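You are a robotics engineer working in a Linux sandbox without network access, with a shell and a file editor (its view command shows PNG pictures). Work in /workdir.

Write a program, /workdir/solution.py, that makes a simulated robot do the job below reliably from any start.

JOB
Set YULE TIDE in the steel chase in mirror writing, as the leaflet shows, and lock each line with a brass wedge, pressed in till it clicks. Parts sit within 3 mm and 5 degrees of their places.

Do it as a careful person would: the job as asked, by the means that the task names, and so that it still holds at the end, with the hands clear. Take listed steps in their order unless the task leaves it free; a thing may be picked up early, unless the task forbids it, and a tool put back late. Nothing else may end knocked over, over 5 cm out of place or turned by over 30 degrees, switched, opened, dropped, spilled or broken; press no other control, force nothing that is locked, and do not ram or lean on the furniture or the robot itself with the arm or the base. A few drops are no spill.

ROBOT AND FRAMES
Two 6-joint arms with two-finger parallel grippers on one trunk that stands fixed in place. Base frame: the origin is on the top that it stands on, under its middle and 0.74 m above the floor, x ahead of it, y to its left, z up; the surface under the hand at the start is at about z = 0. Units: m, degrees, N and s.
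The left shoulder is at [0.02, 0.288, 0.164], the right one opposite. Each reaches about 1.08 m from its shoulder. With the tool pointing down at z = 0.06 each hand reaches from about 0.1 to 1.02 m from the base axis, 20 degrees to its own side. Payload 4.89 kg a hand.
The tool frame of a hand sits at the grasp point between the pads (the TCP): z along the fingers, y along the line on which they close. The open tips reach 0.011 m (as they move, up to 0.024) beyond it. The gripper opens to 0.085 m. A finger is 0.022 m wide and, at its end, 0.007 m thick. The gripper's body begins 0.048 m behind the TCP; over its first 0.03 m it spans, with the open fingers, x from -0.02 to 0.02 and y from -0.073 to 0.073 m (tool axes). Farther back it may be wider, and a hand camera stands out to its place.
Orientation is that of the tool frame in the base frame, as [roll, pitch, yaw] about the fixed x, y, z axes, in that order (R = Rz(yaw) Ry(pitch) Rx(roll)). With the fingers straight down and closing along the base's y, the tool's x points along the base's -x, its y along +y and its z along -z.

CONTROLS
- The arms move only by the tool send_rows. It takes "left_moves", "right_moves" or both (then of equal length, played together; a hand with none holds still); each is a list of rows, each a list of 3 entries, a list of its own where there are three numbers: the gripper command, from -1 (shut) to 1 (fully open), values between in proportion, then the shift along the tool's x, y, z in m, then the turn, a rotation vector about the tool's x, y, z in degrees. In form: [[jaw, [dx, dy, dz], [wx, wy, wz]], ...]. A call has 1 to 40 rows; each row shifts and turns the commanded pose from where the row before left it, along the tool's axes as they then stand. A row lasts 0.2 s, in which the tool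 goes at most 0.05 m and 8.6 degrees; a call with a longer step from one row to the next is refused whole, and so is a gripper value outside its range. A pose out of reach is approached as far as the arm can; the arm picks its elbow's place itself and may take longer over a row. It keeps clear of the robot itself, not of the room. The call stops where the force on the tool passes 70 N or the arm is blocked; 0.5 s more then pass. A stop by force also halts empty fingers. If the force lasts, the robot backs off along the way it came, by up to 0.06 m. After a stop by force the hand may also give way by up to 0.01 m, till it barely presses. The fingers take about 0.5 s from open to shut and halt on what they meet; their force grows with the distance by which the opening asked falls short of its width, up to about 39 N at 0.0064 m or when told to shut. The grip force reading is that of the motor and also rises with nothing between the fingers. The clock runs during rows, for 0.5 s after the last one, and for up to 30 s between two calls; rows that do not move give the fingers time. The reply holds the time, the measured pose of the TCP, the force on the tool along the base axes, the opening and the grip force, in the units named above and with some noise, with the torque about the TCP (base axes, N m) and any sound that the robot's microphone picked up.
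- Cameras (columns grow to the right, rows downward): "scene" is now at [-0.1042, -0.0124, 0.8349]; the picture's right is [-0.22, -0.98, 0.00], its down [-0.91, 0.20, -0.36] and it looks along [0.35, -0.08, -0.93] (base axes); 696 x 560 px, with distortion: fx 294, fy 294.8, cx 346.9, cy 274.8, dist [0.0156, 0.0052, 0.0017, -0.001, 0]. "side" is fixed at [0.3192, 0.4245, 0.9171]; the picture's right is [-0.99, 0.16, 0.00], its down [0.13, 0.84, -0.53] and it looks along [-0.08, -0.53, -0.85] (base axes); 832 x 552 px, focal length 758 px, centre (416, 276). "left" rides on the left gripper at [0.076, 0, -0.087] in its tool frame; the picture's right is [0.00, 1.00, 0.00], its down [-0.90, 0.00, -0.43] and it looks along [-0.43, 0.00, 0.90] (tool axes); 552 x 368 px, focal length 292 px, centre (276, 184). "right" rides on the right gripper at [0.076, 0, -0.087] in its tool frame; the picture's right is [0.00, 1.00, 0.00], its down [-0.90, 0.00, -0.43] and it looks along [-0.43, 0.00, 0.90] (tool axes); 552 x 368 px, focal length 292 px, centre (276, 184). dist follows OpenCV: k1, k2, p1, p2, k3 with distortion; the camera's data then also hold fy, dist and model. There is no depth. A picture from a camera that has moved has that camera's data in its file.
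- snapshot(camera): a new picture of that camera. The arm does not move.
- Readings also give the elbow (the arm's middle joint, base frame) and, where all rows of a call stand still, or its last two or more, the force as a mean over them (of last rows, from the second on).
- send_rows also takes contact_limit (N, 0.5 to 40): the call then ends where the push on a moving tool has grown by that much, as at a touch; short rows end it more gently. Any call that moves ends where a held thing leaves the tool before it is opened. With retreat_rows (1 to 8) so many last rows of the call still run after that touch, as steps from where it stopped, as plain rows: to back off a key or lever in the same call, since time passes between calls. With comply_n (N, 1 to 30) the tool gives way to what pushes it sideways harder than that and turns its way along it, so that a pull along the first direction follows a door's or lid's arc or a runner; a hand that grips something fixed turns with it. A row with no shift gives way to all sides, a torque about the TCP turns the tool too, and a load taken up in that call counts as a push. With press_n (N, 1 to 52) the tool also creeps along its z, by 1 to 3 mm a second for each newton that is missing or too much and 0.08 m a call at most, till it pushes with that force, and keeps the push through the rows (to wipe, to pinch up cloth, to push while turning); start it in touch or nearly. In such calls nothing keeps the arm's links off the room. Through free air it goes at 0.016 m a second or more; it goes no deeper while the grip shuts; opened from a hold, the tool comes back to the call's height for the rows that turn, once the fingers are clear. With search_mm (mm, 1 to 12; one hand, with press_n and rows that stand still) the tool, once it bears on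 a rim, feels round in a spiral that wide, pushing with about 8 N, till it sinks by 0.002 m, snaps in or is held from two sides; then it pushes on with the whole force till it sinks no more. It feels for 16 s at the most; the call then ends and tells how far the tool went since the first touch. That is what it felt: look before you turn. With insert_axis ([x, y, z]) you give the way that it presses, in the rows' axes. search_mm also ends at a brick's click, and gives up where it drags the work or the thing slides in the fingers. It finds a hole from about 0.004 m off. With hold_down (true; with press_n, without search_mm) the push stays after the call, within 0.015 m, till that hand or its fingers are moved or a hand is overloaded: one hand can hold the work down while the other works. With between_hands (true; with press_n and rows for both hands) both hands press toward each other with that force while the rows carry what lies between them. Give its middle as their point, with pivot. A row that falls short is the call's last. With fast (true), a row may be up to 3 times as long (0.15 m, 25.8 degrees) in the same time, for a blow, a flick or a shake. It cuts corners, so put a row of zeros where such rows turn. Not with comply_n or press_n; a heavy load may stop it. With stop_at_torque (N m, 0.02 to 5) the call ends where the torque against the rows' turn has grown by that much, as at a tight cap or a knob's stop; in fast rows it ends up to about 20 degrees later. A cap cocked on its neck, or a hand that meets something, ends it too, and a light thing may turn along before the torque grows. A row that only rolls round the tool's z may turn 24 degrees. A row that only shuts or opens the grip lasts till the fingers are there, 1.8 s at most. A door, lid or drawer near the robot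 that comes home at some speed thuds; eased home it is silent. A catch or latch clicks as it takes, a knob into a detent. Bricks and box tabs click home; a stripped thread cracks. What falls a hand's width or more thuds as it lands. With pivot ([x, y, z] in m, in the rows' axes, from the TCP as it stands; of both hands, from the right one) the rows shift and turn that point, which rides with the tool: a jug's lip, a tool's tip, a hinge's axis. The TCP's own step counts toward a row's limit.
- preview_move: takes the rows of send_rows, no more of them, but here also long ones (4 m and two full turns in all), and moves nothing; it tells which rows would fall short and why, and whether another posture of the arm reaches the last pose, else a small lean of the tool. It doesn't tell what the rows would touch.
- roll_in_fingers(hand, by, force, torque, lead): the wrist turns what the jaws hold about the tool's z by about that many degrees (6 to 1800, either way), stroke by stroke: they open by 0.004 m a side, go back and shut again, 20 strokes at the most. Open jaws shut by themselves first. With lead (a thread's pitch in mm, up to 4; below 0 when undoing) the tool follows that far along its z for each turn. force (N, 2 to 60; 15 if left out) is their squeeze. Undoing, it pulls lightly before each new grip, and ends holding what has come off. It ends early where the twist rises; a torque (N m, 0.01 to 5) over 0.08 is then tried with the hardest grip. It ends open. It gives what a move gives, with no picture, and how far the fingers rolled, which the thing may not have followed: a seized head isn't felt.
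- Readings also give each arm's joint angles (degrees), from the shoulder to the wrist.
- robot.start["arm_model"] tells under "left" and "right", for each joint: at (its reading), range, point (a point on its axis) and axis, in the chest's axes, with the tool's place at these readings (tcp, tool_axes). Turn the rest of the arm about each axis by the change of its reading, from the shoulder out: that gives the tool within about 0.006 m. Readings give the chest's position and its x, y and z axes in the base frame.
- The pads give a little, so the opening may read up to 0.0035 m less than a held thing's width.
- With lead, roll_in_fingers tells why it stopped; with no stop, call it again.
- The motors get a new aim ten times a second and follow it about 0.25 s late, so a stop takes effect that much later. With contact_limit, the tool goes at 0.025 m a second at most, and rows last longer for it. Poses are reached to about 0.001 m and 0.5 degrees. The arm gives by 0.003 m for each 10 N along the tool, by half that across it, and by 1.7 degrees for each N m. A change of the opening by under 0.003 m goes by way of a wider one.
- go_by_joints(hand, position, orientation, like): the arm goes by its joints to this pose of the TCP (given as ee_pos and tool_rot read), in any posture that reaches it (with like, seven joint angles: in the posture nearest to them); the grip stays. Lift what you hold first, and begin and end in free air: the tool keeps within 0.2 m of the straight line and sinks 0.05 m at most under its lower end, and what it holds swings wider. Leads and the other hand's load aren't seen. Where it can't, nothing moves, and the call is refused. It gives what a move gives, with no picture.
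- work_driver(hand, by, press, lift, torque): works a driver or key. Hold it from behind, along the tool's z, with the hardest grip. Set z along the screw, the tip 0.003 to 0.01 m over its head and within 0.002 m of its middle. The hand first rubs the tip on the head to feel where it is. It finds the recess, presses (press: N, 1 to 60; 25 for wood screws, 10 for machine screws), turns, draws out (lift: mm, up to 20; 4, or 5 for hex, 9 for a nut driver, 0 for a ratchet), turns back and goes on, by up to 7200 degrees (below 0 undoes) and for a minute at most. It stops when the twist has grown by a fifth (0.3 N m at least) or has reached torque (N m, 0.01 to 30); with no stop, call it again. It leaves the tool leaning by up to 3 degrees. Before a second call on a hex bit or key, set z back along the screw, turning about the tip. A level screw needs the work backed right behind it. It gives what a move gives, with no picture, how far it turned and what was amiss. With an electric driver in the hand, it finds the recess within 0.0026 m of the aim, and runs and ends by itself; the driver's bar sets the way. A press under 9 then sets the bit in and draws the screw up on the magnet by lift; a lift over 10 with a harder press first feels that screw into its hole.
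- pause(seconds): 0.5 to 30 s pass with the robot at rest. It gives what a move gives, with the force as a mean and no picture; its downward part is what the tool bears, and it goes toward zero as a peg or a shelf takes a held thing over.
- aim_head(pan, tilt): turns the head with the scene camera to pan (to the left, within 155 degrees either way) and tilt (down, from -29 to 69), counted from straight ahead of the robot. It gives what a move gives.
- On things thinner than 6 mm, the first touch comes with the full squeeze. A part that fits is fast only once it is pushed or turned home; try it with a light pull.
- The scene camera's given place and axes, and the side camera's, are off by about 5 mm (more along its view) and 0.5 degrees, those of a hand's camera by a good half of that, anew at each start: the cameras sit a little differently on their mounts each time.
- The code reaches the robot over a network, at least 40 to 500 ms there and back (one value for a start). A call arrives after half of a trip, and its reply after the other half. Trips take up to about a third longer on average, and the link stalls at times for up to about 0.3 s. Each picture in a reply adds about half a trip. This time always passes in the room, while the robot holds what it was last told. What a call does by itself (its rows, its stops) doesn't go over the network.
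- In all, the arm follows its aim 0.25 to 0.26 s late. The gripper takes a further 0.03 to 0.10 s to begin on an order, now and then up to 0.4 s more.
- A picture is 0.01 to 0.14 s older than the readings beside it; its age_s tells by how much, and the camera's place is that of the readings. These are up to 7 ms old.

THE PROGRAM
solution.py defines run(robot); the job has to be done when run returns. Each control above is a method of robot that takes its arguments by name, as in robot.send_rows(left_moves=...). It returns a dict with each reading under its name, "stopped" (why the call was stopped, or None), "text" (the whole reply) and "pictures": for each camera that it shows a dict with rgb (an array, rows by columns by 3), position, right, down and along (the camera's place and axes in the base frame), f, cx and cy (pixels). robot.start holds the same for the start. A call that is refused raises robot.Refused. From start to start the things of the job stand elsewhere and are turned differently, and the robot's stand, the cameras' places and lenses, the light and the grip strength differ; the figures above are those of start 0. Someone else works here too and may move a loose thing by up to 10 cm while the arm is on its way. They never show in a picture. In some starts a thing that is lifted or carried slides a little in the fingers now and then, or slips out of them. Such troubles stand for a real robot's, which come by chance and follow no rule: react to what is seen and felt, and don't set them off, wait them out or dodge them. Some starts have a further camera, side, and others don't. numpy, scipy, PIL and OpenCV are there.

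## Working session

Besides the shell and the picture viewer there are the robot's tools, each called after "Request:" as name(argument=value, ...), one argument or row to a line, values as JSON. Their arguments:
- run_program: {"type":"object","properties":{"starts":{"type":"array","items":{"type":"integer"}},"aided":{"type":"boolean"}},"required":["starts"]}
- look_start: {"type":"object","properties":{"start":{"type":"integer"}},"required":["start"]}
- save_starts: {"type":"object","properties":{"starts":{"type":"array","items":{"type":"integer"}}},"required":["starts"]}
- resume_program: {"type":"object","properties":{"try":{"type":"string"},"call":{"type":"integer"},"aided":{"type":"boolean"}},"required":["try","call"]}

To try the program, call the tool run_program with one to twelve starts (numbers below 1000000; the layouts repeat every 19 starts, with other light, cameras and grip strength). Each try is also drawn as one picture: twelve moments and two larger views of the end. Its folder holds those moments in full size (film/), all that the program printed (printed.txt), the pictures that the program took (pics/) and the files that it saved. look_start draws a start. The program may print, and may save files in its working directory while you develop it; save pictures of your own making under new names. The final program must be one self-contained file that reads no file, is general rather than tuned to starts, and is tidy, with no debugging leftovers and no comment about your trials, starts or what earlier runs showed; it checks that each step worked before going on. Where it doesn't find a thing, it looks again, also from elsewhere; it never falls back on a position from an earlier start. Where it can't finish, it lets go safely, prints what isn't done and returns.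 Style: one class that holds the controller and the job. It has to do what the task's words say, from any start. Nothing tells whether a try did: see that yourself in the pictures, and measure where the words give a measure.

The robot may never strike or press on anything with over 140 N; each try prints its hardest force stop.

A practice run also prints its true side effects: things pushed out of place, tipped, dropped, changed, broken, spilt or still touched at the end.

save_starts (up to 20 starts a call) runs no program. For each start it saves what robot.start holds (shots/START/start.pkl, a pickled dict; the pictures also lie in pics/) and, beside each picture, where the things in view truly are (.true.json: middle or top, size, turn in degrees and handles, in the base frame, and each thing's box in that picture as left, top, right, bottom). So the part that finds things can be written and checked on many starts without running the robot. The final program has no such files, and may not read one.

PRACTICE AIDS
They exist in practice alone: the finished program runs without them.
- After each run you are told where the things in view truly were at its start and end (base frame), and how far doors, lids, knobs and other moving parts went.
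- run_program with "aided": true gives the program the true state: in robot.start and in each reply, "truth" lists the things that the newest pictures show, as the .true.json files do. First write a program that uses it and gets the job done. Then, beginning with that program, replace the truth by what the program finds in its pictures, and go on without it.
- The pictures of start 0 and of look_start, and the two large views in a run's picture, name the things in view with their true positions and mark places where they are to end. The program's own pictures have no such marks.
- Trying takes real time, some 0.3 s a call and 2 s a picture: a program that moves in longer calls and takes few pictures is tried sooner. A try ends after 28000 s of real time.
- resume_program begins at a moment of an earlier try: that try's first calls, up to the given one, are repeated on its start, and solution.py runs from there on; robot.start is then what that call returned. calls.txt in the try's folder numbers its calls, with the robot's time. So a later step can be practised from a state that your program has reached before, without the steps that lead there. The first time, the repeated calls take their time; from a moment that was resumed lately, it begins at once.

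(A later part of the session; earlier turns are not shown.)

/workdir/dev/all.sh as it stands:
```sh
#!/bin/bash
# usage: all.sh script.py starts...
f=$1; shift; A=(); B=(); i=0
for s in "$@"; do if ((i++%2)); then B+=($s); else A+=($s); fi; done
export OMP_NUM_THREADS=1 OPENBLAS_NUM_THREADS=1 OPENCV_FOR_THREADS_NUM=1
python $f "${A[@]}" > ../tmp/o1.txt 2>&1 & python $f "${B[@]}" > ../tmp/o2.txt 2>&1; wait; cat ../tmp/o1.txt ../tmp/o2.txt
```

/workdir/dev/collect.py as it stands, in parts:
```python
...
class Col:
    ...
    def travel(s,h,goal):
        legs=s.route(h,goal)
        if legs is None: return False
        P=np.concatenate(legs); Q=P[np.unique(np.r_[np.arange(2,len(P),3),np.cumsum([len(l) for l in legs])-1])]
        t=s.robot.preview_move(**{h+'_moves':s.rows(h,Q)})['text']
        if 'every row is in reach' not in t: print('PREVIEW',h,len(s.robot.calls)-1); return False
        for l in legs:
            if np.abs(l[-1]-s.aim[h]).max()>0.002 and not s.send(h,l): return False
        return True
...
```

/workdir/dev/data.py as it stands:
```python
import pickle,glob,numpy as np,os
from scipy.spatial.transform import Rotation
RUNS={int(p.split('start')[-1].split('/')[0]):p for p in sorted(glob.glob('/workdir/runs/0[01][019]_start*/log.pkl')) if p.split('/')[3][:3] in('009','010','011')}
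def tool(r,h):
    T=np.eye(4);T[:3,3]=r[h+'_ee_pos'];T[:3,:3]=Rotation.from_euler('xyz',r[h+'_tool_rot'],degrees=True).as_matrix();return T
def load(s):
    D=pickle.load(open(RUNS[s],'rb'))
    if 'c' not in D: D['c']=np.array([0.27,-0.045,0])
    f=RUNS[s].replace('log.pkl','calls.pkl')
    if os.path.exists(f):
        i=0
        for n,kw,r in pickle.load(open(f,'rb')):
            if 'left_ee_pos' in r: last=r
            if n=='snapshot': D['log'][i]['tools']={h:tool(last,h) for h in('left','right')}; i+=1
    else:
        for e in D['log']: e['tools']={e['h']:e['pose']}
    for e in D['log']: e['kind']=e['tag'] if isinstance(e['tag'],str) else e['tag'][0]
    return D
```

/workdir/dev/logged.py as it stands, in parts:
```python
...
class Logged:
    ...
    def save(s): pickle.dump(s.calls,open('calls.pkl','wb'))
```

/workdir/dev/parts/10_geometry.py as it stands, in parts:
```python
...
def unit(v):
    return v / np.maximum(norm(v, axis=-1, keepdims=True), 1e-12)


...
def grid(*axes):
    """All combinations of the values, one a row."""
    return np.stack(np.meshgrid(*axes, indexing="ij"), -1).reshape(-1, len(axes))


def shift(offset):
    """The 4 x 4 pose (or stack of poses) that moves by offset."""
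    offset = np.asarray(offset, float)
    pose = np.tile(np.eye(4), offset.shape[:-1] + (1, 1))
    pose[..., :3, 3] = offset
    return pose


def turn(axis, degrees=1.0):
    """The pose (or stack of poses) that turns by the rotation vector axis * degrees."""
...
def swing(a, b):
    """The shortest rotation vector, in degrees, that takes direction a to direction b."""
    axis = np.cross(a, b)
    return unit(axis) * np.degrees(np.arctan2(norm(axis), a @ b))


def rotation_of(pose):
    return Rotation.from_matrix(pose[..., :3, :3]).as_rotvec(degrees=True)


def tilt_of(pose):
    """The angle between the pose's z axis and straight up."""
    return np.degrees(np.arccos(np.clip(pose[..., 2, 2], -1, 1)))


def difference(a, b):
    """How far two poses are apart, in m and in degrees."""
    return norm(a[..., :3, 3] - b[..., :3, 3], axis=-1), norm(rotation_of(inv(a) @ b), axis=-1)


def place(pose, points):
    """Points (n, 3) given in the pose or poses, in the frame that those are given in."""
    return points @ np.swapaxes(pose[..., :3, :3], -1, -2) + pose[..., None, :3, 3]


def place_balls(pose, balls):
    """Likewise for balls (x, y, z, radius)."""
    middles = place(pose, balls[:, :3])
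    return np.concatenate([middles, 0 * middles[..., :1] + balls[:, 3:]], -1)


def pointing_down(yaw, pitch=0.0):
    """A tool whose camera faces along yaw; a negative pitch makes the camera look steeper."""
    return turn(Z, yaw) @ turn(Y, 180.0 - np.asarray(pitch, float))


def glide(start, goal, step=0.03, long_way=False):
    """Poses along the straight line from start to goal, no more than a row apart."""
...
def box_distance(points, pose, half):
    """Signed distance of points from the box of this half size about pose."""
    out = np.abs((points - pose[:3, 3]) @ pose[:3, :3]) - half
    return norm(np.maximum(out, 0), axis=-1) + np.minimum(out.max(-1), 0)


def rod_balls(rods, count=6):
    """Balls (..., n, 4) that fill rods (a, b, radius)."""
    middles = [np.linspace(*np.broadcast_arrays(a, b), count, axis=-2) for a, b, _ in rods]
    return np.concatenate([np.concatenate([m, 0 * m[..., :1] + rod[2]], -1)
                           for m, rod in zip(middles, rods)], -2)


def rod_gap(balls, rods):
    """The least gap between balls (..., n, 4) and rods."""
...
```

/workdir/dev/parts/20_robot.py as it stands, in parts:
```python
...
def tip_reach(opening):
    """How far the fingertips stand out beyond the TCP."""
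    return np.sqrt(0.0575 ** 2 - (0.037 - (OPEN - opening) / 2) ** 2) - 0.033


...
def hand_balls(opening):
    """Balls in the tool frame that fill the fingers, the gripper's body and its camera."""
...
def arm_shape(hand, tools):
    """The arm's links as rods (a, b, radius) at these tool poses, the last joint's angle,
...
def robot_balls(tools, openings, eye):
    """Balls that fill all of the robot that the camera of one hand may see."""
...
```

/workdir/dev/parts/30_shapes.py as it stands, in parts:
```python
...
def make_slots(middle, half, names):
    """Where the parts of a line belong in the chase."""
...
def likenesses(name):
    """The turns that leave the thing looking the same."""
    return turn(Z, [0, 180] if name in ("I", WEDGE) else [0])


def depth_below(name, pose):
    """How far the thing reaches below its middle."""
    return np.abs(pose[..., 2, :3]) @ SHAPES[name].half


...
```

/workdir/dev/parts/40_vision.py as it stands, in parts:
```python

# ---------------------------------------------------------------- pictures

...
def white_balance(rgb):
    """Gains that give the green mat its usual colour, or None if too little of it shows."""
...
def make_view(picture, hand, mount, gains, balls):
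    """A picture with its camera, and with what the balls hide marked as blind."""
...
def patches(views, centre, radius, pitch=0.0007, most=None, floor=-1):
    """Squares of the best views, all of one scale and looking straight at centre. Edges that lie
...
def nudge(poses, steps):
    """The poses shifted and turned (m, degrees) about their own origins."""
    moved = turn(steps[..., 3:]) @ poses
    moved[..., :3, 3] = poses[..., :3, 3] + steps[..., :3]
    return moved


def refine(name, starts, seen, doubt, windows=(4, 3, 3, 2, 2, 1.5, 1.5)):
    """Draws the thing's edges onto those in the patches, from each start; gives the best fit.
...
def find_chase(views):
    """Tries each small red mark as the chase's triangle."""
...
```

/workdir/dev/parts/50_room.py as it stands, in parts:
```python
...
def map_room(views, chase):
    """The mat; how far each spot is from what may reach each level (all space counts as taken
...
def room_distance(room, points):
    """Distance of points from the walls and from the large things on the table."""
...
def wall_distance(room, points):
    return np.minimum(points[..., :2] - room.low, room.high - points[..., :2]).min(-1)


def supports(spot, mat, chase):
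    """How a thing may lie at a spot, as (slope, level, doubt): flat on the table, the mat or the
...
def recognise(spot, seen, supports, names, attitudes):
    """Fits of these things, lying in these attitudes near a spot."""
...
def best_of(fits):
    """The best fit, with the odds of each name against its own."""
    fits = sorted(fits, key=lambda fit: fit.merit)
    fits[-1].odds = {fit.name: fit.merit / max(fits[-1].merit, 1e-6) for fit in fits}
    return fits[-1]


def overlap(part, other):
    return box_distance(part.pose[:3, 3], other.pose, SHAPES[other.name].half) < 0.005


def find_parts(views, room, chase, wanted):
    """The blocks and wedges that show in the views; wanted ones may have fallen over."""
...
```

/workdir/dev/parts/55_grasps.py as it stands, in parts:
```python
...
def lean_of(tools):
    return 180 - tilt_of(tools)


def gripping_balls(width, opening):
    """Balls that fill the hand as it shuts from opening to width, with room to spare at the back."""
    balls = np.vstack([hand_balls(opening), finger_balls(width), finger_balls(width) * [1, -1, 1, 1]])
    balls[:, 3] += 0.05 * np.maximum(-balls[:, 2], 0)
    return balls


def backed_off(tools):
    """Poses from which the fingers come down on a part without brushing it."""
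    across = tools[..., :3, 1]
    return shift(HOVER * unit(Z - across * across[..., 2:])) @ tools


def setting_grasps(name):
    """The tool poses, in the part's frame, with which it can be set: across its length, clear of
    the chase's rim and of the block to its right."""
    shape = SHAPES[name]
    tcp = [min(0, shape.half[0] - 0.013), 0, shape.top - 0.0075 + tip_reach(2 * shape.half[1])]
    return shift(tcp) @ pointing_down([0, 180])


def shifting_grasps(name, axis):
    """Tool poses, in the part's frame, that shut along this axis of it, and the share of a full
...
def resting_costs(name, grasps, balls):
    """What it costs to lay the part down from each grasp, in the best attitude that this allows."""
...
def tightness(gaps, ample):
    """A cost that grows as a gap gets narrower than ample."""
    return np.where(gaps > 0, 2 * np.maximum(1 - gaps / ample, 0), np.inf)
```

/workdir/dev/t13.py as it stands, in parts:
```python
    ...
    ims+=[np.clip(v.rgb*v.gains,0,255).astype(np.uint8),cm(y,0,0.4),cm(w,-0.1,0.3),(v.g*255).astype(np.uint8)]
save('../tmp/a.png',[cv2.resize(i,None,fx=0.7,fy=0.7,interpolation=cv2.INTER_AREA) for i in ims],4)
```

```bash
cd /workdir/dev
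cat > parts/60_controller.py <<'EOF'


# ---------------------------------------------------------------- the controller and the job

PARK_HEIGHT = 0.31
# Places for the hand cameras, from the chase; y counts toward each hand's own side.
HIGH_EYES = np.array([(0.27, 0.14, 0.41), (0.25, 0.43, 0.41), (0.02, 0.43, 0.41)])
LOW_EYES = np.array([(0.1, 0.26, 0.29), (-0.11, 0.26, 0.29), (-0.15, 0.09, 0.29), (0.12, 0.09, 0.29)])
CHASE_EYES = {-90: (0, 0, 0.21), 0: (-0.11, 0, 0.19), 90: (0, -0.1, 0.19)}


class Typesetter:
    """Drives the arms through the job, one at a time. A step that fails raises RuntimeError."""

    def __init__(self, robot):
        self.robot, self.reply = robot, robot.start
        self.hand = "left"
        self.aims = {hand: self.tool(hand) for hand in SIDE}
        self.parks = {}
        self.openings = dict.fromkeys(SIDE, OPEN)
        self.mounts = dict.fromkeys(SIDE, np.eye(4))
        self.gains = {hand: np.ones(3, np.float32) for hand in SIDE}
        self.room, self.chase, self.surveys = UNKNOWN_ROOM, None, 0
        self.slots = [slot for line in LINES for slot in make_slots(*line)]
        self.loose, self.shunned = [], []
        self.held, self.clicked = None, False

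    # ------------------------------------------------------------ moving

    def tool(self, hand=None):
        hand = hand or self.hand
        pose = shift(self.reply[f"{hand}_ee_pos"])
        pose[:3, :3] = Rotation.from_euler("xyz", self.reply[f"{hand}_tool_rot"], degrees=True).as_matrix()
        return pose

    def width(self, hand=None):
        return float(np.clip(self.reply[f"{hand or self.hand}_gripper_width"], 0, OPEN))

    def note(self, reply):
        """Takes in new readings, and notices a wedge's click and the loss of a held part."""
        self.reply = reply
        for sound in re.findall(r"\b(?:snap|click|pop)\b", " ".join(re.findall("heard:.*", reply["text"]))):
            self.clicked = sound != "pop"
        if self.held and self.width() < self.held.width - 0.005:
            name, self.held, self.loose = self.held.name, None, []
            raise RuntimeError(f"the {name} slipped out of the fingers")

    def rows(self, poses):
        steps = inv(np.concatenate([[self.aims[self.hand]], poses[:-1]])) @ poses
        jaw = 2 * self.openings[self.hand] / OPEN - 1
        return {f"{self.hand}_moves": [[jaw, step[:3, 3].tolist(), rotation_of(step).tolist()] for step in steps]}

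    def send(self, poses, **options):
        """Moves the tool through the poses; False if the call was stopped."""
        for first in range(0, len(poses), 40):
            batch = poses[first:first + 40]
            self.reply = self.robot.send_rows(**self.rows(batch), **options)
            miss = rotation_of(inv(batch[-1]) @ self.tool())
            self.aims[self.hand] = batch[-1] @ turn(miss, 0.25 if norm(miss) < 1.5 else 1)
            self.aims[self.hand][:3, 3] = self.tool()[:3, 3]
            self.note(self.reply)
            if self.reply["stopped"]:
                return False
        return True

    def stay(self, rows, **options):
        return self.send(np.array([self.aims[self.hand]] * rows), **options)

    def grip(self, opening):
        if opening != self.openings[self.hand]:
            self.openings[self.hand] = opening
            self.stay(1)

    def move(self, goal):
        return self.send(glide(self.aims[self.hand], goal))

    def feel(self, goal, step=0.002, limit=4):
        """Moves straight and slowly; False if the tool touched something on the way."""
        return self.send(glide(self.aims[self.hand], goal, step), contact_limit=limit)

    def creep(self, goal):
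        """Feels its way to goal and takes out what error remains."""
        free = self.feel(goal, 0.005)
        for _ in range(3):
            if free and difference(self.tool(), goal)[0] > 0.0004:
                free = self.send(np.array([goal] * 3), contact_limit=4)
        return free

    def rise(self, height):
        aim = self.aims[self.hand]
        if aim[2, 3] < height - 0.005:
            self.move(shift((height - aim[2, 3]) * Z) @ aim)

    # ------------------------------------------------------------ keeping clear

    def arm_margin(self, hand, tools):
        """By how much the arm is within its reach and off the robot, the walls and tall things."""
        rods, _, slack = arm_shape(hand, tools)
        base, shoulder, upper_arm, elbow, forearm, wrist, neck, _ = rods.values()
        other = (self.aims if hand == self.hand else self.parks)[OTHER[hand]]
        gripper = hand_balls(OPEN)
        gripper = place_balls(tools, np.vstack([gripper[:-5:3], gripper[-5:]]))
        joints, links = rod_balls([wrist, neck], 3), rod_balls([upper_arm, elbow, forearm], 6)
        whole = np.concatenate([gripper, joints, links], -2)
        return np.min([slack, rod_gap(gripper, [base, shoulder, upper_arm, forearm]) - 0.03,
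                       rod_gap(joints, [base]) - 0.045, rod_gap(whole, HEAD_POLE) - 0.015,
                       rod_gap(whole, arm_shape(OTHER[hand], other)[0].values()) - 0.035,
                       (wall_distance(self.room, whole) - whole[..., 3]).min(-1),
                       (room_distance(self.room, joints) - joints[..., 3]).min(-1) - 0.015], axis=0)

    def reaching_cost(self, hand, tools):
        return (tightness(self.arm_margin(hand, tools), 0.02) + 0.7 * (hand != self.hand)
                + 5 * np.maximum(-SIDE[hand] * tools[..., 1, 3], 0))

    def headroom(self, tools):
        """How far the hand and its load are from large things and above all small ones."""
        balls = hand_balls(self.width())
        if self.held:
            corners = grid(*[[-1, 0, 1]] * 3) * SHAPES[self.held.name].half
            balls = np.vstack([balls, place_balls(self.held.pose, np.pad(corners, ((0, 0), (0, 1))))])
        balls = place_balls(tools, balls)
        return (np.minimum(room_distance(self.room, balls), balls[..., 2] - 0.045) - balls[..., 3]).min(-1)

    def space_at(self, points, but=None):
        """Distance of points from everything that stands on the table and the mat."""
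        things = [(part.name, part.pose) for part in self.loose if part is not but] + [("chase", self.chase)]
        things += [(slot.name, self.chase @ slot.pose) for slot in self.slots if slot.filled]
        return np.min([box_distance(points, pose, SHAPES[name].half) for name, pose in things]
                      + [room_distance(self.room, points)], axis=0)

    def hand_gap(self, tools, balls, but=None):
        """The least gap between the hand and anything at all."""
        points, mat = place(tools, balls[:, :3]), self.room.mat
        ground = np.minimum(points[..., 2], box_distance(points, mat.pose, mat.half))
        return (np.minimum(ground, self.space_at(points, but)) - balls[:, 3]).min(-1)

    def routes(self, goal):
        """Ways to goal, each as straight legs: direct, over the top, and by the table's middle."""
        start = self.aims[self.hand]
        top = max(start[2, 3], goal[2, 3])
        heights = sorted({top, max(top, 0.16), max(top, 0.22), max(top, PARK_HEIGHT), max(top, 0.35)})
        for long_way in (False, True):
            yield [glide(start, goal, long_way=long_way)]
        for by_middle, height, long_way in product((False, True), heights, (False, True)):
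            up, over = (shift((height - pose[2, 3]) * Z) @ pose for pose in (start, goal))
            across = [glide(up, over, long_way=long_way)]
            if by_middle:
                middle = across[0][len(across[0]) // 2]
                middle = turn(swing(middle[:3, 2], -Z)) @ middle
                middle[:3, 3] = 0.36, middle[1, 3] / 2, height
                across = [glide(up, middle), glide(middle, over)]
            yield [glide(start, up), *across, glide(over, goal)]

    def is_clear(self, poses):
        """Whether a way is safe; it may be as tight as its ends are while it is close to them."""
        margins, gaps = self.arm_margin(self.hand, poses), self.headroom(poses)
        least = np.full(len(poses), 0.015)
        for end in (0, -1):
            close = norm(poses[:, :2, 3] - poses[end, :2, 3], axis=1) < 0.02
            least[close] = np.minimum(least[close], gaps[end] - 0.003)
        return (margins.min() > min(0, margins[0]) - 0.002 and (gaps >= least).all()
                and np.abs(np.diff(arm_shape(self.hand, poses)[1])).max() < 60)

    def travel(self, goal):
        """Takes the hand to goal through free air; False if there is no way."""
        for legs in self.routes(goal):
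            if not self.is_clear(np.concatenate([[self.aims[self.hand]], *legs])):
                continue
            stride = 1 + sum(map(len, legs)) // 25
            outline = np.concatenate([leg[::-stride][::-1] for leg in legs])
            if "every row is in reach" not in self.robot.preview_move(**self.rows(outline))["text"]:
                continue
            for leg in legs:
                metres, degrees = difference(leg[-1], self.aims[self.hand])
                if metres > 0.002 or degrees > 1:
                    if not self.send(leg) or difference(self.tool(), leg[-1])[0] > 0.015:
                        raise RuntimeError("the arm was stopped on its way")
            return True
        return False

    def park(self):
        """Takes the hand high up and as far to its own side as there is room."""
        self.grip(OPEN)
        for y in np.arange(0.45, 0.2, -0.03):
            pose = shift([0.42, SIDE[self.hand] * y, PARK_HEIGHT]) @ pointing_down(0)
            if self.arm_margin(self.hand, pose) > 0.005 and self.travel(pose):
                break
        self.parks[self.hand] = self.aims[self.hand]

    def use(self, hand):
        if hand != self.hand:
            self.park()
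            self.hand = hand

    # ------------------------------------------------------------ looking

    def picture(self):
        self.note(self.robot.pause(seconds=0.5))
        hand, gains = self.hand, self.gains[self.hand]
        picture = self.robot.snapshot(camera=hand)["pictures"][hand]
        if (gains == 1).all() and (balanced := white_balance(picture["rgb"])) is not None:
            gains[:] = balanced
        balls = robot_balls({h: self.tool(h) for h in SIDE}, {h: self.width(h) for h in SIDE}, hand)
        return make_view(picture, hand, self.mounts[hand], gains, balls)

    def look(self, target, eye, hands=SIDE, yaw=None):
        """A view of target from about eye, or None if no hand gets there."""
        options = grid(np.arange(-180, 180, 15), (-25, -10, 5, 20),
                       (-0.04, 0, 0.04, 0.08), (-0.04, 0, 0.04), (0, 0.04))
        cameras = pointing_down(options[:, 0], options[:, 1]) @ CAMERA
        cameras[:, :3, 3] = eye + options[:, 2:]
        right, down, ahead = place(inv(cameras), target[None])[:, 0].T
        off_centre = np.hypot(right / ahead / 2, down / ahead + 0.15)
        tools = cameras[off_centre < 0.22] @ inv(CAMERA)
        costs = (norm(options[:, 2:], axis=1) / 0.03 + 3 * off_centre)[off_centre < 0.22]
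        costs += tightness(self.headroom(tools) - 0.012, 0.004)
        ways = []
        for hand in hands:
            wanted = self.aims[hand] if yaw is None else pointing_down(yaw, -25)
            totals = costs + self.reaching_cost(hand, tools) + difference(wanted, tools)[1] / (45 if yaw is not None else 90)
            ways += [(totals[i], hand, tools[i]) for i in np.argsort(totals)[:4] if totals[i] < np.inf]
        for _, hand, tool in sorted(ways, key=lambda way: way[0]):
            self.use(hand)
            self.grip(OPEN)
            if self.travel(tool):
                return self.picture()
        return None

    def sweep(self, middle, eyes):
        """Views straight down from these places about middle, each hand on its own side."""
        views = []
        for hand, eye in product((self.hand, OTHER[self.hand]), eyes):
            eye = middle + eye * np.array([1, SIDE[hand], 1])
            views.append(self.look(eye * [1, 1, 0], eye, [hand], 0))
        return [view for view in views if view]

    def calibrate(self, views):
        """Finds how the cameras sit on their mounts, and corrects the views by that."""
        middle = self.chase[:3, 3]
        more = [self.look(middle, middle + eye, [hand], yaw)
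                for hand, (yaw, eye) in product((self.hand, OTHER[self.hand]), CHASE_EYES.items())]
        views += [view for view in more if view]
        self.chase, self.mounts = calibrate(views, self.chase)
        for view in views:
            view.camera = view.camera @ self.mounts[view.hand]

    def survey(self):
        """Looks over the whole table, from other places each time."""
        aside = turn(Z, 140 * self.surveys)[:3, 0] * (0.04 if self.surveys else 0)
        for x, y in product((0.28, 0.48), (0.12, 0.35)):
            views = self.sweep(aside, [(x, y, 0.41)])
            if found := find_chase(views):
                break
        else:
            raise RuntimeError("the chase is not to be seen")
        if not self.surveys or difference(found.pose, self.chase)[0] > 0.004:
            self.chase = found.pose
        views += self.sweep(self.chase[:3, 3] + aside, HIGH_EYES)
        if not self.surveys:
            self.room = map_room(views, self.chase)
        views += self.sweep(self.chase[:3, 3] + aside, LOW_EYES)
        if not self.surveys:
            self.calibrate(views)
        self.surveys += 1
        self.room = map_room(views, self.chase)
        self.loose = find_parts(views, self.room, self.chase, self.wanted())

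    def wanted(self):
        return [slot.name for slot in self.slots if not slot.filled]

    def identify(self, spot, views):
        """The best fit at a spot, and whether it is beyond doubt."""
        in_chase = box_distance(spot * [1, 1, 0], self.chase, SHAPES["chase"].half) < -0.015
        site = (spot, patches(views, spot, 0.05, floor=CHASE_TOP if in_chase else -1),
                supports(spot, self.room.mat, self.chase))
        fits = recognise(*site, [*LETTERS, WEDGE], UPRIGHT)
        if best_of(fits).quality < 0.72 or best_of(fits).name == WEDGE:
            fits += recognise(*site, sorted(set(self.wanted())), FALLEN)
        best = best_of(fits)
        rivals = [fit for fit in fits if fit.name != best.name or fit.pose[:3, 2] @ best.pose[:3, 2] < 0.7]
        return best, best.quality > 0.62 and all(fit.merit < 0.94 * best.merit for fit in rivals)

    def inspect(self, guess):
        """What lies where a part was last seen, by views from close by; None if nothing does."""
        spot, length = guess.pose[:3, 3], unit(guess.pose[:3, 1] * [1, 1, 0] + 1e-6 * X)
        eyes = [spot + 0.17 * Z]
        for side in (length, np.cross(Z, length)):
            eyes += sorted((spot + 0.11 * way + 0.135 * Z for way in (side, -side)),
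                           key=lambda eye: norm(eye - 0.3 * X))
        views, part = [], None
        for eye in eyes:
            hidden = room_distance(self.room, np.linspace(spot, eye, 12)[3:]).min() == 0
            if (not hidden or len(views) < 2) and (view := self.look(spot, eye)):
                views.append(view)
                if len(views) > 1:
                    part, sure = self.identify(spot, views)
                    needed = 2 + (tilt_of(part.pose) > 5) + 2 * (tilt_of(part.pose) > 45)
                    if part.quality < 0.35 or (sure and len(views) >= needed):
                        break
        self.loose = [other for other in self.loose if other is not guess]
        if not part or part.quality < 0.5:
            return None
        self.loose = [part] + [other for other in self.loose if not overlap(other, part)]
        return part

    def find(self, name):
        """A loose part of this name, just seen from close by. A block that has fallen over is
        hard to read, so one that may be it will do until it stands."""
        for again in range(4):
            if again:
                self.survey()
            for guess in sorted(self.loose, key=lambda part: -part.odds.get(name, 0))[:3]:
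                if guess.odds.get(name, 0) > 0.75 and (part := self.inspect(guess)):
                    if part.name == name or (tilt_of(part.pose) > 45 and part.odds.get(name, 0) > 0.85):
                        return part
                    part.odds = {part.name: 1}
        raise RuntimeError(f"no {name} is to be seen")

    def follow_chase(self, views):
        """Checks that the chase is where it was, and keeps up with a small shift."""
        seen = patches(views, self.chase[:3, 3], 0.13, 0.0009)
        fit = refine("chase", self.chase[None], seen, (0.005, 0.005, 0, 0, 0, 3), WIDE_SEARCH)
        if fit.quality < 0.5:
            self.loose = []
            raise RuntimeError("the chase is not where it was")
        metres, degrees = difference(fit.pose, self.chase)
        if metres > 0.002 or degrees > 1:
            self.chase = fit.pose

    def follow_held(self, view):
        """Checks how the part sits between the fingers, and keeps up with any slip."""
        tool = self.tool()
        pose, (x, y, z) = tool @ self.held.pose, tool[:3, :3].T
        seen = patches([view], pose[:3, 3], 0.05, 0.0005)
        still = np.diag([0.0005] * 3 + [0.5] * 3)
        free = np.array([np.r_[0.004 * x, 0 * x], np.r_[0.0005 * y, 0 * y], np.r_[0.003 * z, 0 * z],
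                         np.r_[0 * x, 0.5 * x], np.r_[0 * y, 6 * y], np.r_[0 * z, 0.5 * z]])
        pitch, aside = grid([0, -12, 12, -24, 24], [0, -0.005, 0.005]).T
        starts = nudge(np.array([pose] * len(pitch)), np.hstack([np.outer(aside, x), np.outer(pitch, y)]))
        kept = refine(self.held.name, pose[None], seen, still)
        slid = refine(self.held.name, starts, seen, free, WIDE_SEARCH)
        if slid.quality > max(0.5, kept.quality + 0.1):
            self.held.pose = inv(tool) @ slid.pose

    def is_seated(self, slot, views):
        pose = self.chase @ slot.pose
        fit = refine(slot.name, pose[None], patches(views, pose[:3, 3], 0.04, floor=CHASE_TOP + 0.003), LYING_FLAT)
        metres, degrees = difference(fit.pose, pose)
        return fit.quality > 0.5 and metres < 0.0025 and degrees < 4

    def proofread(self):
        """Checks all that was set; a part that is out of its place counts as loose again."""
        middle, views = self.chase[:3, 3], []
        wrong = [slot for slot in self.slots if slot.filled]
        for side in (SIDE[self.hand] * Y, -X, -SIDE[self.hand] * Y):
            if wrong and (view := self.look(middle, middle + 0.08 * side + 0.18 * Z)):
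                views.append(view)
                self.follow_chase(views)
                wrong = [slot for slot in wrong if not self.is_seated(slot, views)]
        for slot in wrong:
            slot.filled = False
            self.loose.insert(0, SimpleNamespace(name=slot.name, pose=self.chase @ slot.pose, odds={slot.name: 1}))

    # ------------------------------------------------------------ handling

    def rate(self, part, poses, grasps, width, costs, slot=None):
        """The ways in which either hand can make these grasps of the part, with their costs."""
        ways, tools = [], poses @ grasps
        costs = costs + (lean_of(tools) / 60) ** 2
        for tool in self.shunned:
            metres, degrees = difference(tool, tools)
            costs = costs + 15 * ((metres < 0.01) & (degrees < 15))
        stations = [tools, backed_off(tools)] + ([self.chase @ slot.pose @ grasps] if slot else [])
        reaching = {hand: np.max([self.reaching_cost(hand, at) for at in stations], 0)
                    + difference(self.aims[hand], tools)[1] / 360 for hand in SIDE}
        for spare, cost in ((0.014, 0), (0.008, 1)):
            gaps = self.hand_gap(tools, gripping_balls(width, width + spare), part)
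            for hand in SIDE:
                totals = costs + cost + tightness(gaps - 0.0015, 0.004) + reaching[hand]
                ways += [SimpleNamespace(cost=totals[i], hand=hand, pose=poses[i], tool=tools[i], slot=slot,
                                         width=width, opening=width + spare)
                         for i in np.argsort(totals)[:4] if totals[i] < np.inf]
        return ways

    def ways_to_take(self, part, slot=None):
        """Ways to take a part, the best first: to set it at once, or else to lay it down better."""
        half, ways = SHAPES[part.name].half, []
        if slot and slot.name == part.name and tilt_of(part.pose) < 45:
            poses, grasps = map(np.array, zip(*product(part.pose @ likenesses(part.name), setting_grasps(part.name))))
            ways = self.rate(part, poses, grasps, 2 * half[1], 0, slot)
            yield from sorted((way for way in ways if way.cost < 10), key=lambda way: way.cost)
        ways = [way for way in ways if way.cost >= 10]
        for axis, width in enumerate(2 * half):
            grasps, holds = shifting_grasps(part.name, axis)
            costs = 3 * (1 - holds) + resting_costs(part.name, grasps, gripping_balls(width, width + 0.014))
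            usable = (holds > 0.35) & (costs < np.inf) & (lean_of(part.pose @ grasps) < MOST_LEAN)
            if usable.any():
                ways += self.rate(part, np.array([part.pose] * usable.sum()), grasps[usable], width, costs[usable])
        yield from sorted(ways, key=lambda way: way.cost)

    def pick_up(self, part, slot):
        """Lifts a part; True if it is held so that it can be set in the slot."""
        for way in self.ways_to_take(part, slot):
            self.use(way.hand)
            self.grip(way.opening)
            if self.travel(backed_off(way.tool)):
                break
        else:
            self.loose = self.loose[1:] + [part]
            raise RuntimeError(f"there is no way to take the {part.name}")
        fit = refine(part.name, part.pose[None], patches([self.picture()], part.pose[:3, 3], 0.05), LYING_FLAT)
        metres, degrees = difference(fit.pose, part.pose)
        if fit.quality < 0.42 or metres > 0.004 or degrees > 6:
            raise RuntimeError(f"the {part.name} is not where it was")
        if not (self.creep(0.6 * way.tool + 0.4 * backed_off(way.tool)) and self.feel(way.tool)):
            self.shunned.append(way.tool)
            raise RuntimeError(f"the fingers met something at the {part.name}")
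        self.grip(0)
        if abs(self.width() - way.width) > 0.004:
            raise RuntimeError(f"the fingers missed the {part.name}")
        pose = inv(self.tool()) @ way.pose
        axis = pose[:3, np.abs(pose[1, :3]).argmax()]
        pose = nudge(pose, np.r_[-pose[1, 3] * Y, swing(axis, np.sign(axis[1]) * Y)])
        self.held = SimpleNamespace(name=part.name, pose=pose, width=self.width())
        self.loose = [other for other in self.loose if other is not part]
        self.move(backed_off(way.tool))
        return way.slot is not None

    def release(self):
        opening, self.held = self.held.width + 0.011, None
        self.grip(opening)
        self.move(backed_off(self.aims[self.hand]))

    def ways_to_lay(self):
        """Poses on free spots of the mat in which the held part can be laid, the best first."""
        name, mat, ways = self.held.name, self.room.mat, []
        spots = MAP_POINTS[::6, ::6].reshape(-1, 3) + 0.02 * Z
        space = np.minimum(self.space_at(spots), 0.025 - box_distance(spots, mat.pose, mat.half + Z))
        costs = 3 * tightness(space - 0.03, 0.03) + norm(spots - self.tool()[:3, 3], axis=1)
        index, yaws = grid(np.argsort(costs)[:40], np.arange(0, 360, 30)).T
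        balls = gripping_balls(self.held.width, self.held.width + 0.011)
        for steps, attitude in RESTS:
            poses = shift(spots[index]) @ turn(Z, yaws) @ attitude
            poses[:, 2, 3] = MAT_TOP + depth_below(name, attitude)
            tools = poses @ inv(self.held.pose)
            if lean_of(tools[0]) < MOST_LEAN + 10:
                totals = (10 * steps + costs[index] + tightness(self.hand_gap(tools, balls) + 0.002, 0.01)
                          + np.maximum(*(self.reaching_cost(self.hand, at) for at in (tools, backed_off(tools))))
                          + difference(self.tool(), tools)[1] / 180)
                for yaw in np.unique(yaws):
                    i = np.where(yaws == yaw, totals, np.inf).argmin()
                    part = SimpleNamespace(name=name, pose=poses[i], odds={name: 1})
                    if yaws[i] == yaw and totals[i] < np.inf:
                        ways.append(SimpleNamespace(cost=totals[i], part=part, steps=steps))
        ways.sort(key=lambda way: way.cost)
        for way in ways:
            if way.steps == 1 or any(then.cost < 10 * way.steps for then in self.ways_to_take(way.part)):
                yield way.part
        yield from (way.part for way in ways)

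    def put_down(self):
        """Lays the held part on the mat, upright if the grip allows it."""
        self.follow_held(self.picture())
        for part in self.ways_to_lay():
            if self.travel(backed_off(part.pose @ inv(self.held.pose))):
                break
        else:
            raise RuntimeError(f"there is no way to lay down the {self.held.name}")
        self.follow_held(self.picture())
        tool = part.pose @ inv(self.held.pose)
        self.loose.insert(0, part)
        if self.feel(shift(0.012 * Z) @ tool, 0.005):
            self.feel(shift(-0.004 * Z) @ tool, 0.001, 3)
        if self.tool()[2, 3] > tool[2, 3] + 0.006:
            part.odds = {}
            raise RuntimeError("something lies on the spot")
        self.release()

    def insert(self, slot):
        """Sets the held part into its pocket, and pushes a block up against the line."""
        def tool_at(height):
            gap = 0.0005 if slot.name == WEDGE else 0.005
            return self.chase @ shift([-gap, 0, height]) @ slot.pose @ inv(self.held.pose)

        def offset():
            return (inv(self.chase @ slot.pose) @ self.tool() @ self.held.pose)[:3, 3]

        if not self.travel(tool_at(HOVER)):
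            raise RuntimeError("there is no way to the chase")
        view = self.picture()
        self.follow_chase([view])
        self.follow_held(view)
        if not (self.creep(tool_at(0.03)) and self.creep(tool_at(0.014))):
            raise RuntimeError(f"something is in the {slot.name}'s way")
        self.clicked = False
        self.feel(tool_at(-0.003))
        if offset()[2] > 0.003:
            self.stay(3, press_n=8, search_mm=3)
        if offset()[2] > 0.006:
            raise RuntimeError(f"the {slot.name} does not go in")
        if slot.name != WEDGE:
            self.move(shift(0.001 * Z) @ self.aims[self.hand])
            self.feel(shift((0.004 - offset()[0]) * self.chase[:3, 0]) @ self.aims[self.hand], 0.001)
        self.release()
        slot.filled = True

    def lock(self, slot):
        """Presses the wedge home with the shut fingertips, clear of the block beside it."""
        tools = self.chase @ slot.pose @ shift([-0.006, 0, SHAPES[WEDGE].top + tip_reach(0)]) @ pointing_down([0, 180])
        tool = tools[difference(self.tool(), tools)[1].argmin()]
        self.grip(0)
        if self.creep(shift(0.015 * Z) @ tool):
            self.feel(shift(-0.002 * Z) @ tool)
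            for force in (15, 30, 45):
                self.stay(3, press_n=force)
                if self.clicked:
                    break
        self.move(backed_off(self.aims[self.hand]))
        slot.filled = self.clicked
        if not self.clicked:
            self.loose.insert(0, SimpleNamespace(name=WEDGE, pose=self.chase @ slot.pose, odds={WEDGE: 1}))
            raise RuntimeError("the wedge did not click")

    def free_hand(self):
        """Lifts the hand clear and lays down anything that it holds."""
        if not self.held and self.openings[self.hand] == 0:
            self.grip(min(self.width() + 0.011, OPEN))
        self.rise(0.11)
        if self.held:
            self.put_down()

    # ------------------------------------------------------------ the job

    def step(self):
        """Sets the next part, or else lays it where it can be taken better."""
        self.free_hand()
        slot = next(slot for slot in self.slots if not slot.filled)
        if self.pick_up(self.find(slot.name), slot):
            self.insert(slot)
            if slot.name == WEDGE:
                self.lock(slot)
            self.proofread()

    def run(self):
        for hand in SIDE:
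            self.hand = hand
            self.rise(PARK_HEIGHT)
        for hand in SIDE:
            self.hand = hand
            self.park()
        setbacks = 0
        for _ in range(50):
            try:
                if self.wanted() and setbacks < 8:
                    self.step()
            except (RuntimeError, self.robot.Refused) as trouble:
                setbacks += 1
                print(f"Setback: {trouble}.")
        self.free_hand()
        self.park()
        print(f"Not set: {', '.join(self.wanted())}." if self.wanted() else "Both lines are set and locked.")


def run(robot):
    Typesetter(robot).run()
EOF
cat > build.sh <<'EOF'
#!/bin/bash
cd /workdir/dev; cat parts/[0-9]*.py > sol.py; python -m py_compile sol.py && wc -l sol.py
EOF
chmod +x build.sh; ./build.sh
```

```text
1328 sol.py
```

```bash
cd /workdir/dev
cat > lib.py <<'EOF'
import glob,sys,time,pickle
sys.path.insert(0,'/workdir/dev')
import sol
from sol import *
from data import load,RUNS
from geo import save
np.set_printoptions(suppress=True,precision=4,linewidth=170)
def views_of(D,mounts=None):
    G={};V=[]
    for e in D['log']:
        G[e['h']]=G[e['h']] if e['h'] in G else white_balance(e['pic']['rgb'])
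        v=make_view(e['pic'],e['h'],mounts[e['h']] if mounts else np.eye(4),G[e['h']],robot_balls(e['tools'],dict.fromkeys(SIDE,OPEN),e['h'])); v.kind=e['kind']; v.tag=e['tag']; v.truth=e['truth']; V.append(v)
    return V
def name_of(t):
    n=t['name']; return 'wedge' if 'wedge' in n else n.split()[1].upper() if 'block' in n else 'chase' if 'chase' in n else None
def draw(name,pose,p,sc=2,col=(255,0,255),im=None):
    if im is None:
        rgb=cv2.warpPerspective(p.view.rgb,p.warp,p.clear.shape,flags=cv2.INTER_CUBIC)
        im=cv2.resize(np.clip(rgb*p.view.gains*(0.6+0.4*p.clear[...,None]),0,255).astype(np.uint8),None,fx=sc,fy=sc,interpolation=cv2.INTER_CUBIC)
    if name is None: return im
    E=SHAPES[name].edges; L=inv(p.camera)@pose; eye=inv(L)[:3,3]
    for e in E:
        l,r=(eye-e[:3])@e[6:9]>0,(eye-e[:3])@e[9:12]>0
        if (l!=r or (l and e[13])) and place(pose,e[None,:3])[0,2]>p.floor:
            q=place(L,np.array([e[:3]-e[3:6]/4,e[:3]+e[3:6]/4])); q=(q[:,:2]/q[:,2:]*p.focal+len(p.clear)/2+0.5)*sc-0.5
            cv2.line(im,*[tuple(int(a) for a in w*16) for w in q],col,1,cv2.LINE_AA,4)
    return im
ALL=[n for l in LINES for n in l[2]]
EOF
cat > t15.py <<'EOF'
from lib import *
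CAL=pickle.load(open('../tmp/cal.pkl','rb'))
for s in map(int,sys.argv[1:]):
    D=load(s); V=[v for v in views_of(D,CAL[s][1]) if v.kind!='close']; t0=time.time()
    R=map_room(V,CAL[s][0]); parts=find_parts(V,R,CAL[s][0],ALL)
    pickle.dump((R,parts),open(f'../tmp/room{s}.pkl','wb'))
    T=[t for t in D['things'] if name_of(t) not in(None,'chase')]; P=np.array([t['centre'] for t in T]); hit=set()
    print('==',s,'%.0f s'%(time.time()-t0),len(parts),'limits',(R.low-D['c'][:2]).round(2),(R.high-D['c'][:2]).round(2))
    for f in parts:
        d=np.linalg.norm(P-f.pose[:3,3],axis=1); i=d.argmin(); t=T[i]
        dy=(np.degrees(np.arctan2(f.pose[1,0],f.pose[0,0]))-t['yaw']+180)%360-180
        if f.name in('I',WEDGE): dy=(dy+90)%180-90
        if d[i]<0.015: hit.add(i)
        good=d[i]<0.004 and f.name==name_of(t) and abs(tilt_of(f.pose)-t['tilt'])<5 and (abs(dy)<3 or t['tilt']>5)
        if not good:
            if d[i]<0.015: print('  BAD',name_of(t),t['tilt'],'->',f.name,'%.0f d%.1f dy%.1f q%.2f m%.0f odds %.2f'%(tilt_of(f.pose),d[i]*1e3,dy,f.quality,f.merit*1e3,f.odds.get(name_of(t),0)))
            else: print('  false',f.name,f.pose[:3,3].round(3),'%.0f q%.2f m%.0f'%(tilt_of(f.pose),f.quality,f.merit*1e3))
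    for i,t in enumerate(T):
        if i not in hit: print('  MISSED',name_of(t),t['tilt'],t['centre'])
EOF
time ./all.sh t15.py $(seq 0 18)
```

```text
== 0 29 s 13 limits [-1.27 -0.68] [0.39 0.6 ]
== 2 22 s 13 limits [-1.32 -0.68] [0.38 0.6 ]
  false D [0.259 0.306 0.02 ] 24 q0.77 m598
  MISSED D 0 [0.24, 0.387, 0.012]
== 4 20 s 13 limits [-1.22 -0.68] [0.4  0.59]
== 6 22 s 13 limits [-1.32 -0.68] [0.38 0.6 ]
== 8 22 s 13 limits [-1.32 -0.64] [0.38 0.62]
== 10 29 s 14 limits [-1.32 -0.68] [0.38 0.59]
  BAD I 0 -> I 180 d1.1 dy1.0 q0.74 m234 odds 1.00
  false I [ 0.364 -0.3    0.015] 156 q0.46 m92
== 12 27 s 13 limits [-1.27 -0.67] [0.39 0.59]
== 14 17 s 13 limits [-1.32 -0.68] [0.38 0.6 ]
== 16 19 s 13 limits [-1.27 -0.68] [0.38 0.6 ]
== 18 21 s 13 limits [-1.27 -0.64] [0.38 0.62]
== 1 28 s 14 limits [-1.32 -0.68] [0.39 0.6 ]
  BAD E 0 -> F 0 d1.1 dy0.5 q0.71 m492 odds 0.99
  false E [ 0.24  -0.173  0.002] 164 q0.46 m111
== 3 26 s 13 limits [-1.32 -0.68] [0.38 0.59]
== 5 38 s 13 limits [-1.32 -0.68] [0.38 0.6 ]
  BAD E 0 -> F 0 d0.7 dy0.1 q0.69 m469 odds 0.98
== 7 27 s 14 limits [-1.32 -0.68] [0.39 0.6 ]
  BAD T 19 -> T 0 d4.5 dy1.0 q0.46 m204 odds 1.00
  false L [ 0.226 -0.018  0.005] 52 q0.49 m171
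== 9 32 s 13 limits [-1.27 -0.67] [0.38 0.6 ]
  BAD wedge 90 -> wedge 60 d4.7 dy4.0 q0.59 m233 odds 1.00
== 11 24 s 13 limits [-1.27 -0.68] [0.38 0.6 ]
== 13 19 s 13 limits [-1.32 -0.64] [0.38 0.62]
  BAD wedge 90 -> wedge 180 d1.9 dy3.7 q0.78 m376 odds 1.00
== 15 18 s 13 limits [-1.32 -0.68] [0.38 0.6 ]
  MISSED E 0 [0.352, -0.253, 0.021]
== 17 18 s 13 limits [-1.27 -0.68] [0.38 0.6 ]
real	3m56.922s
user	7m40.051s
sys	0m2.584s
```

```bash
cd /workdir/dev
cat > t16.py <<'EOF'
from lib import *
CAL=pickle.load(open('../tmp/cal.pkl','rb')); ims=[]
for a in sys.argv[1:]:
    s,n=a.split(':'); s=int(s)
    D=load(s); V=[v for v in views_of(D,CAL[s][1]) if v.kind!='close']
    R,parts=pickle.load(open(f'../tmp/room{s}.pkl','rb'))
    for t in D['things']:
        if name_of(t)==n:
            c=np.array(t['centre']); f=min(parts,key=lambda f:norm(f.pose[:3,3]-c)); seen=patches(V,c,0.05,most=4)
            ims+=[draw(None,None,p) for p in seen[:2]]+[draw(f.name,f.pose,p) for p in seen]
            for g in sorted(recognise(c,seen,supports(c,R.mat,CAL[s][0]),[n],UPRIGHT+FALLEN),key=lambda g:-g.merit)[:4]: print(a,'%.0f q%.2f m%.0f'%(tilt_of(g.pose),g.quality,g.merit*1e3))
save('../tmp/a.png',ims,6)
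EOF
python t16.py 10:I 7:T 13:wedge
```

```text
10:I 0 q0.60 m267
10:I 180 q0.71 m249
10:I 90 q0.27 m-8
10:I 90 q0.27 m-8
7:T 17 q0.70 m445
7:T 164 q0.59 m219
7:T 0 q0.46 m201
7:T 180 q0.41 m97
13:wedge 90 q0.75 m371
13:wedge 90 q0.75 m371
13:wedge 92 q0.76 m355
13:wedge 92 q0.76 m355
13:wedge 0 q0.56 m218
13:wedge 180 q0.46 m143
13:wedge 90 q0.42 m111
13:wedge 90 q0.42 m111
```

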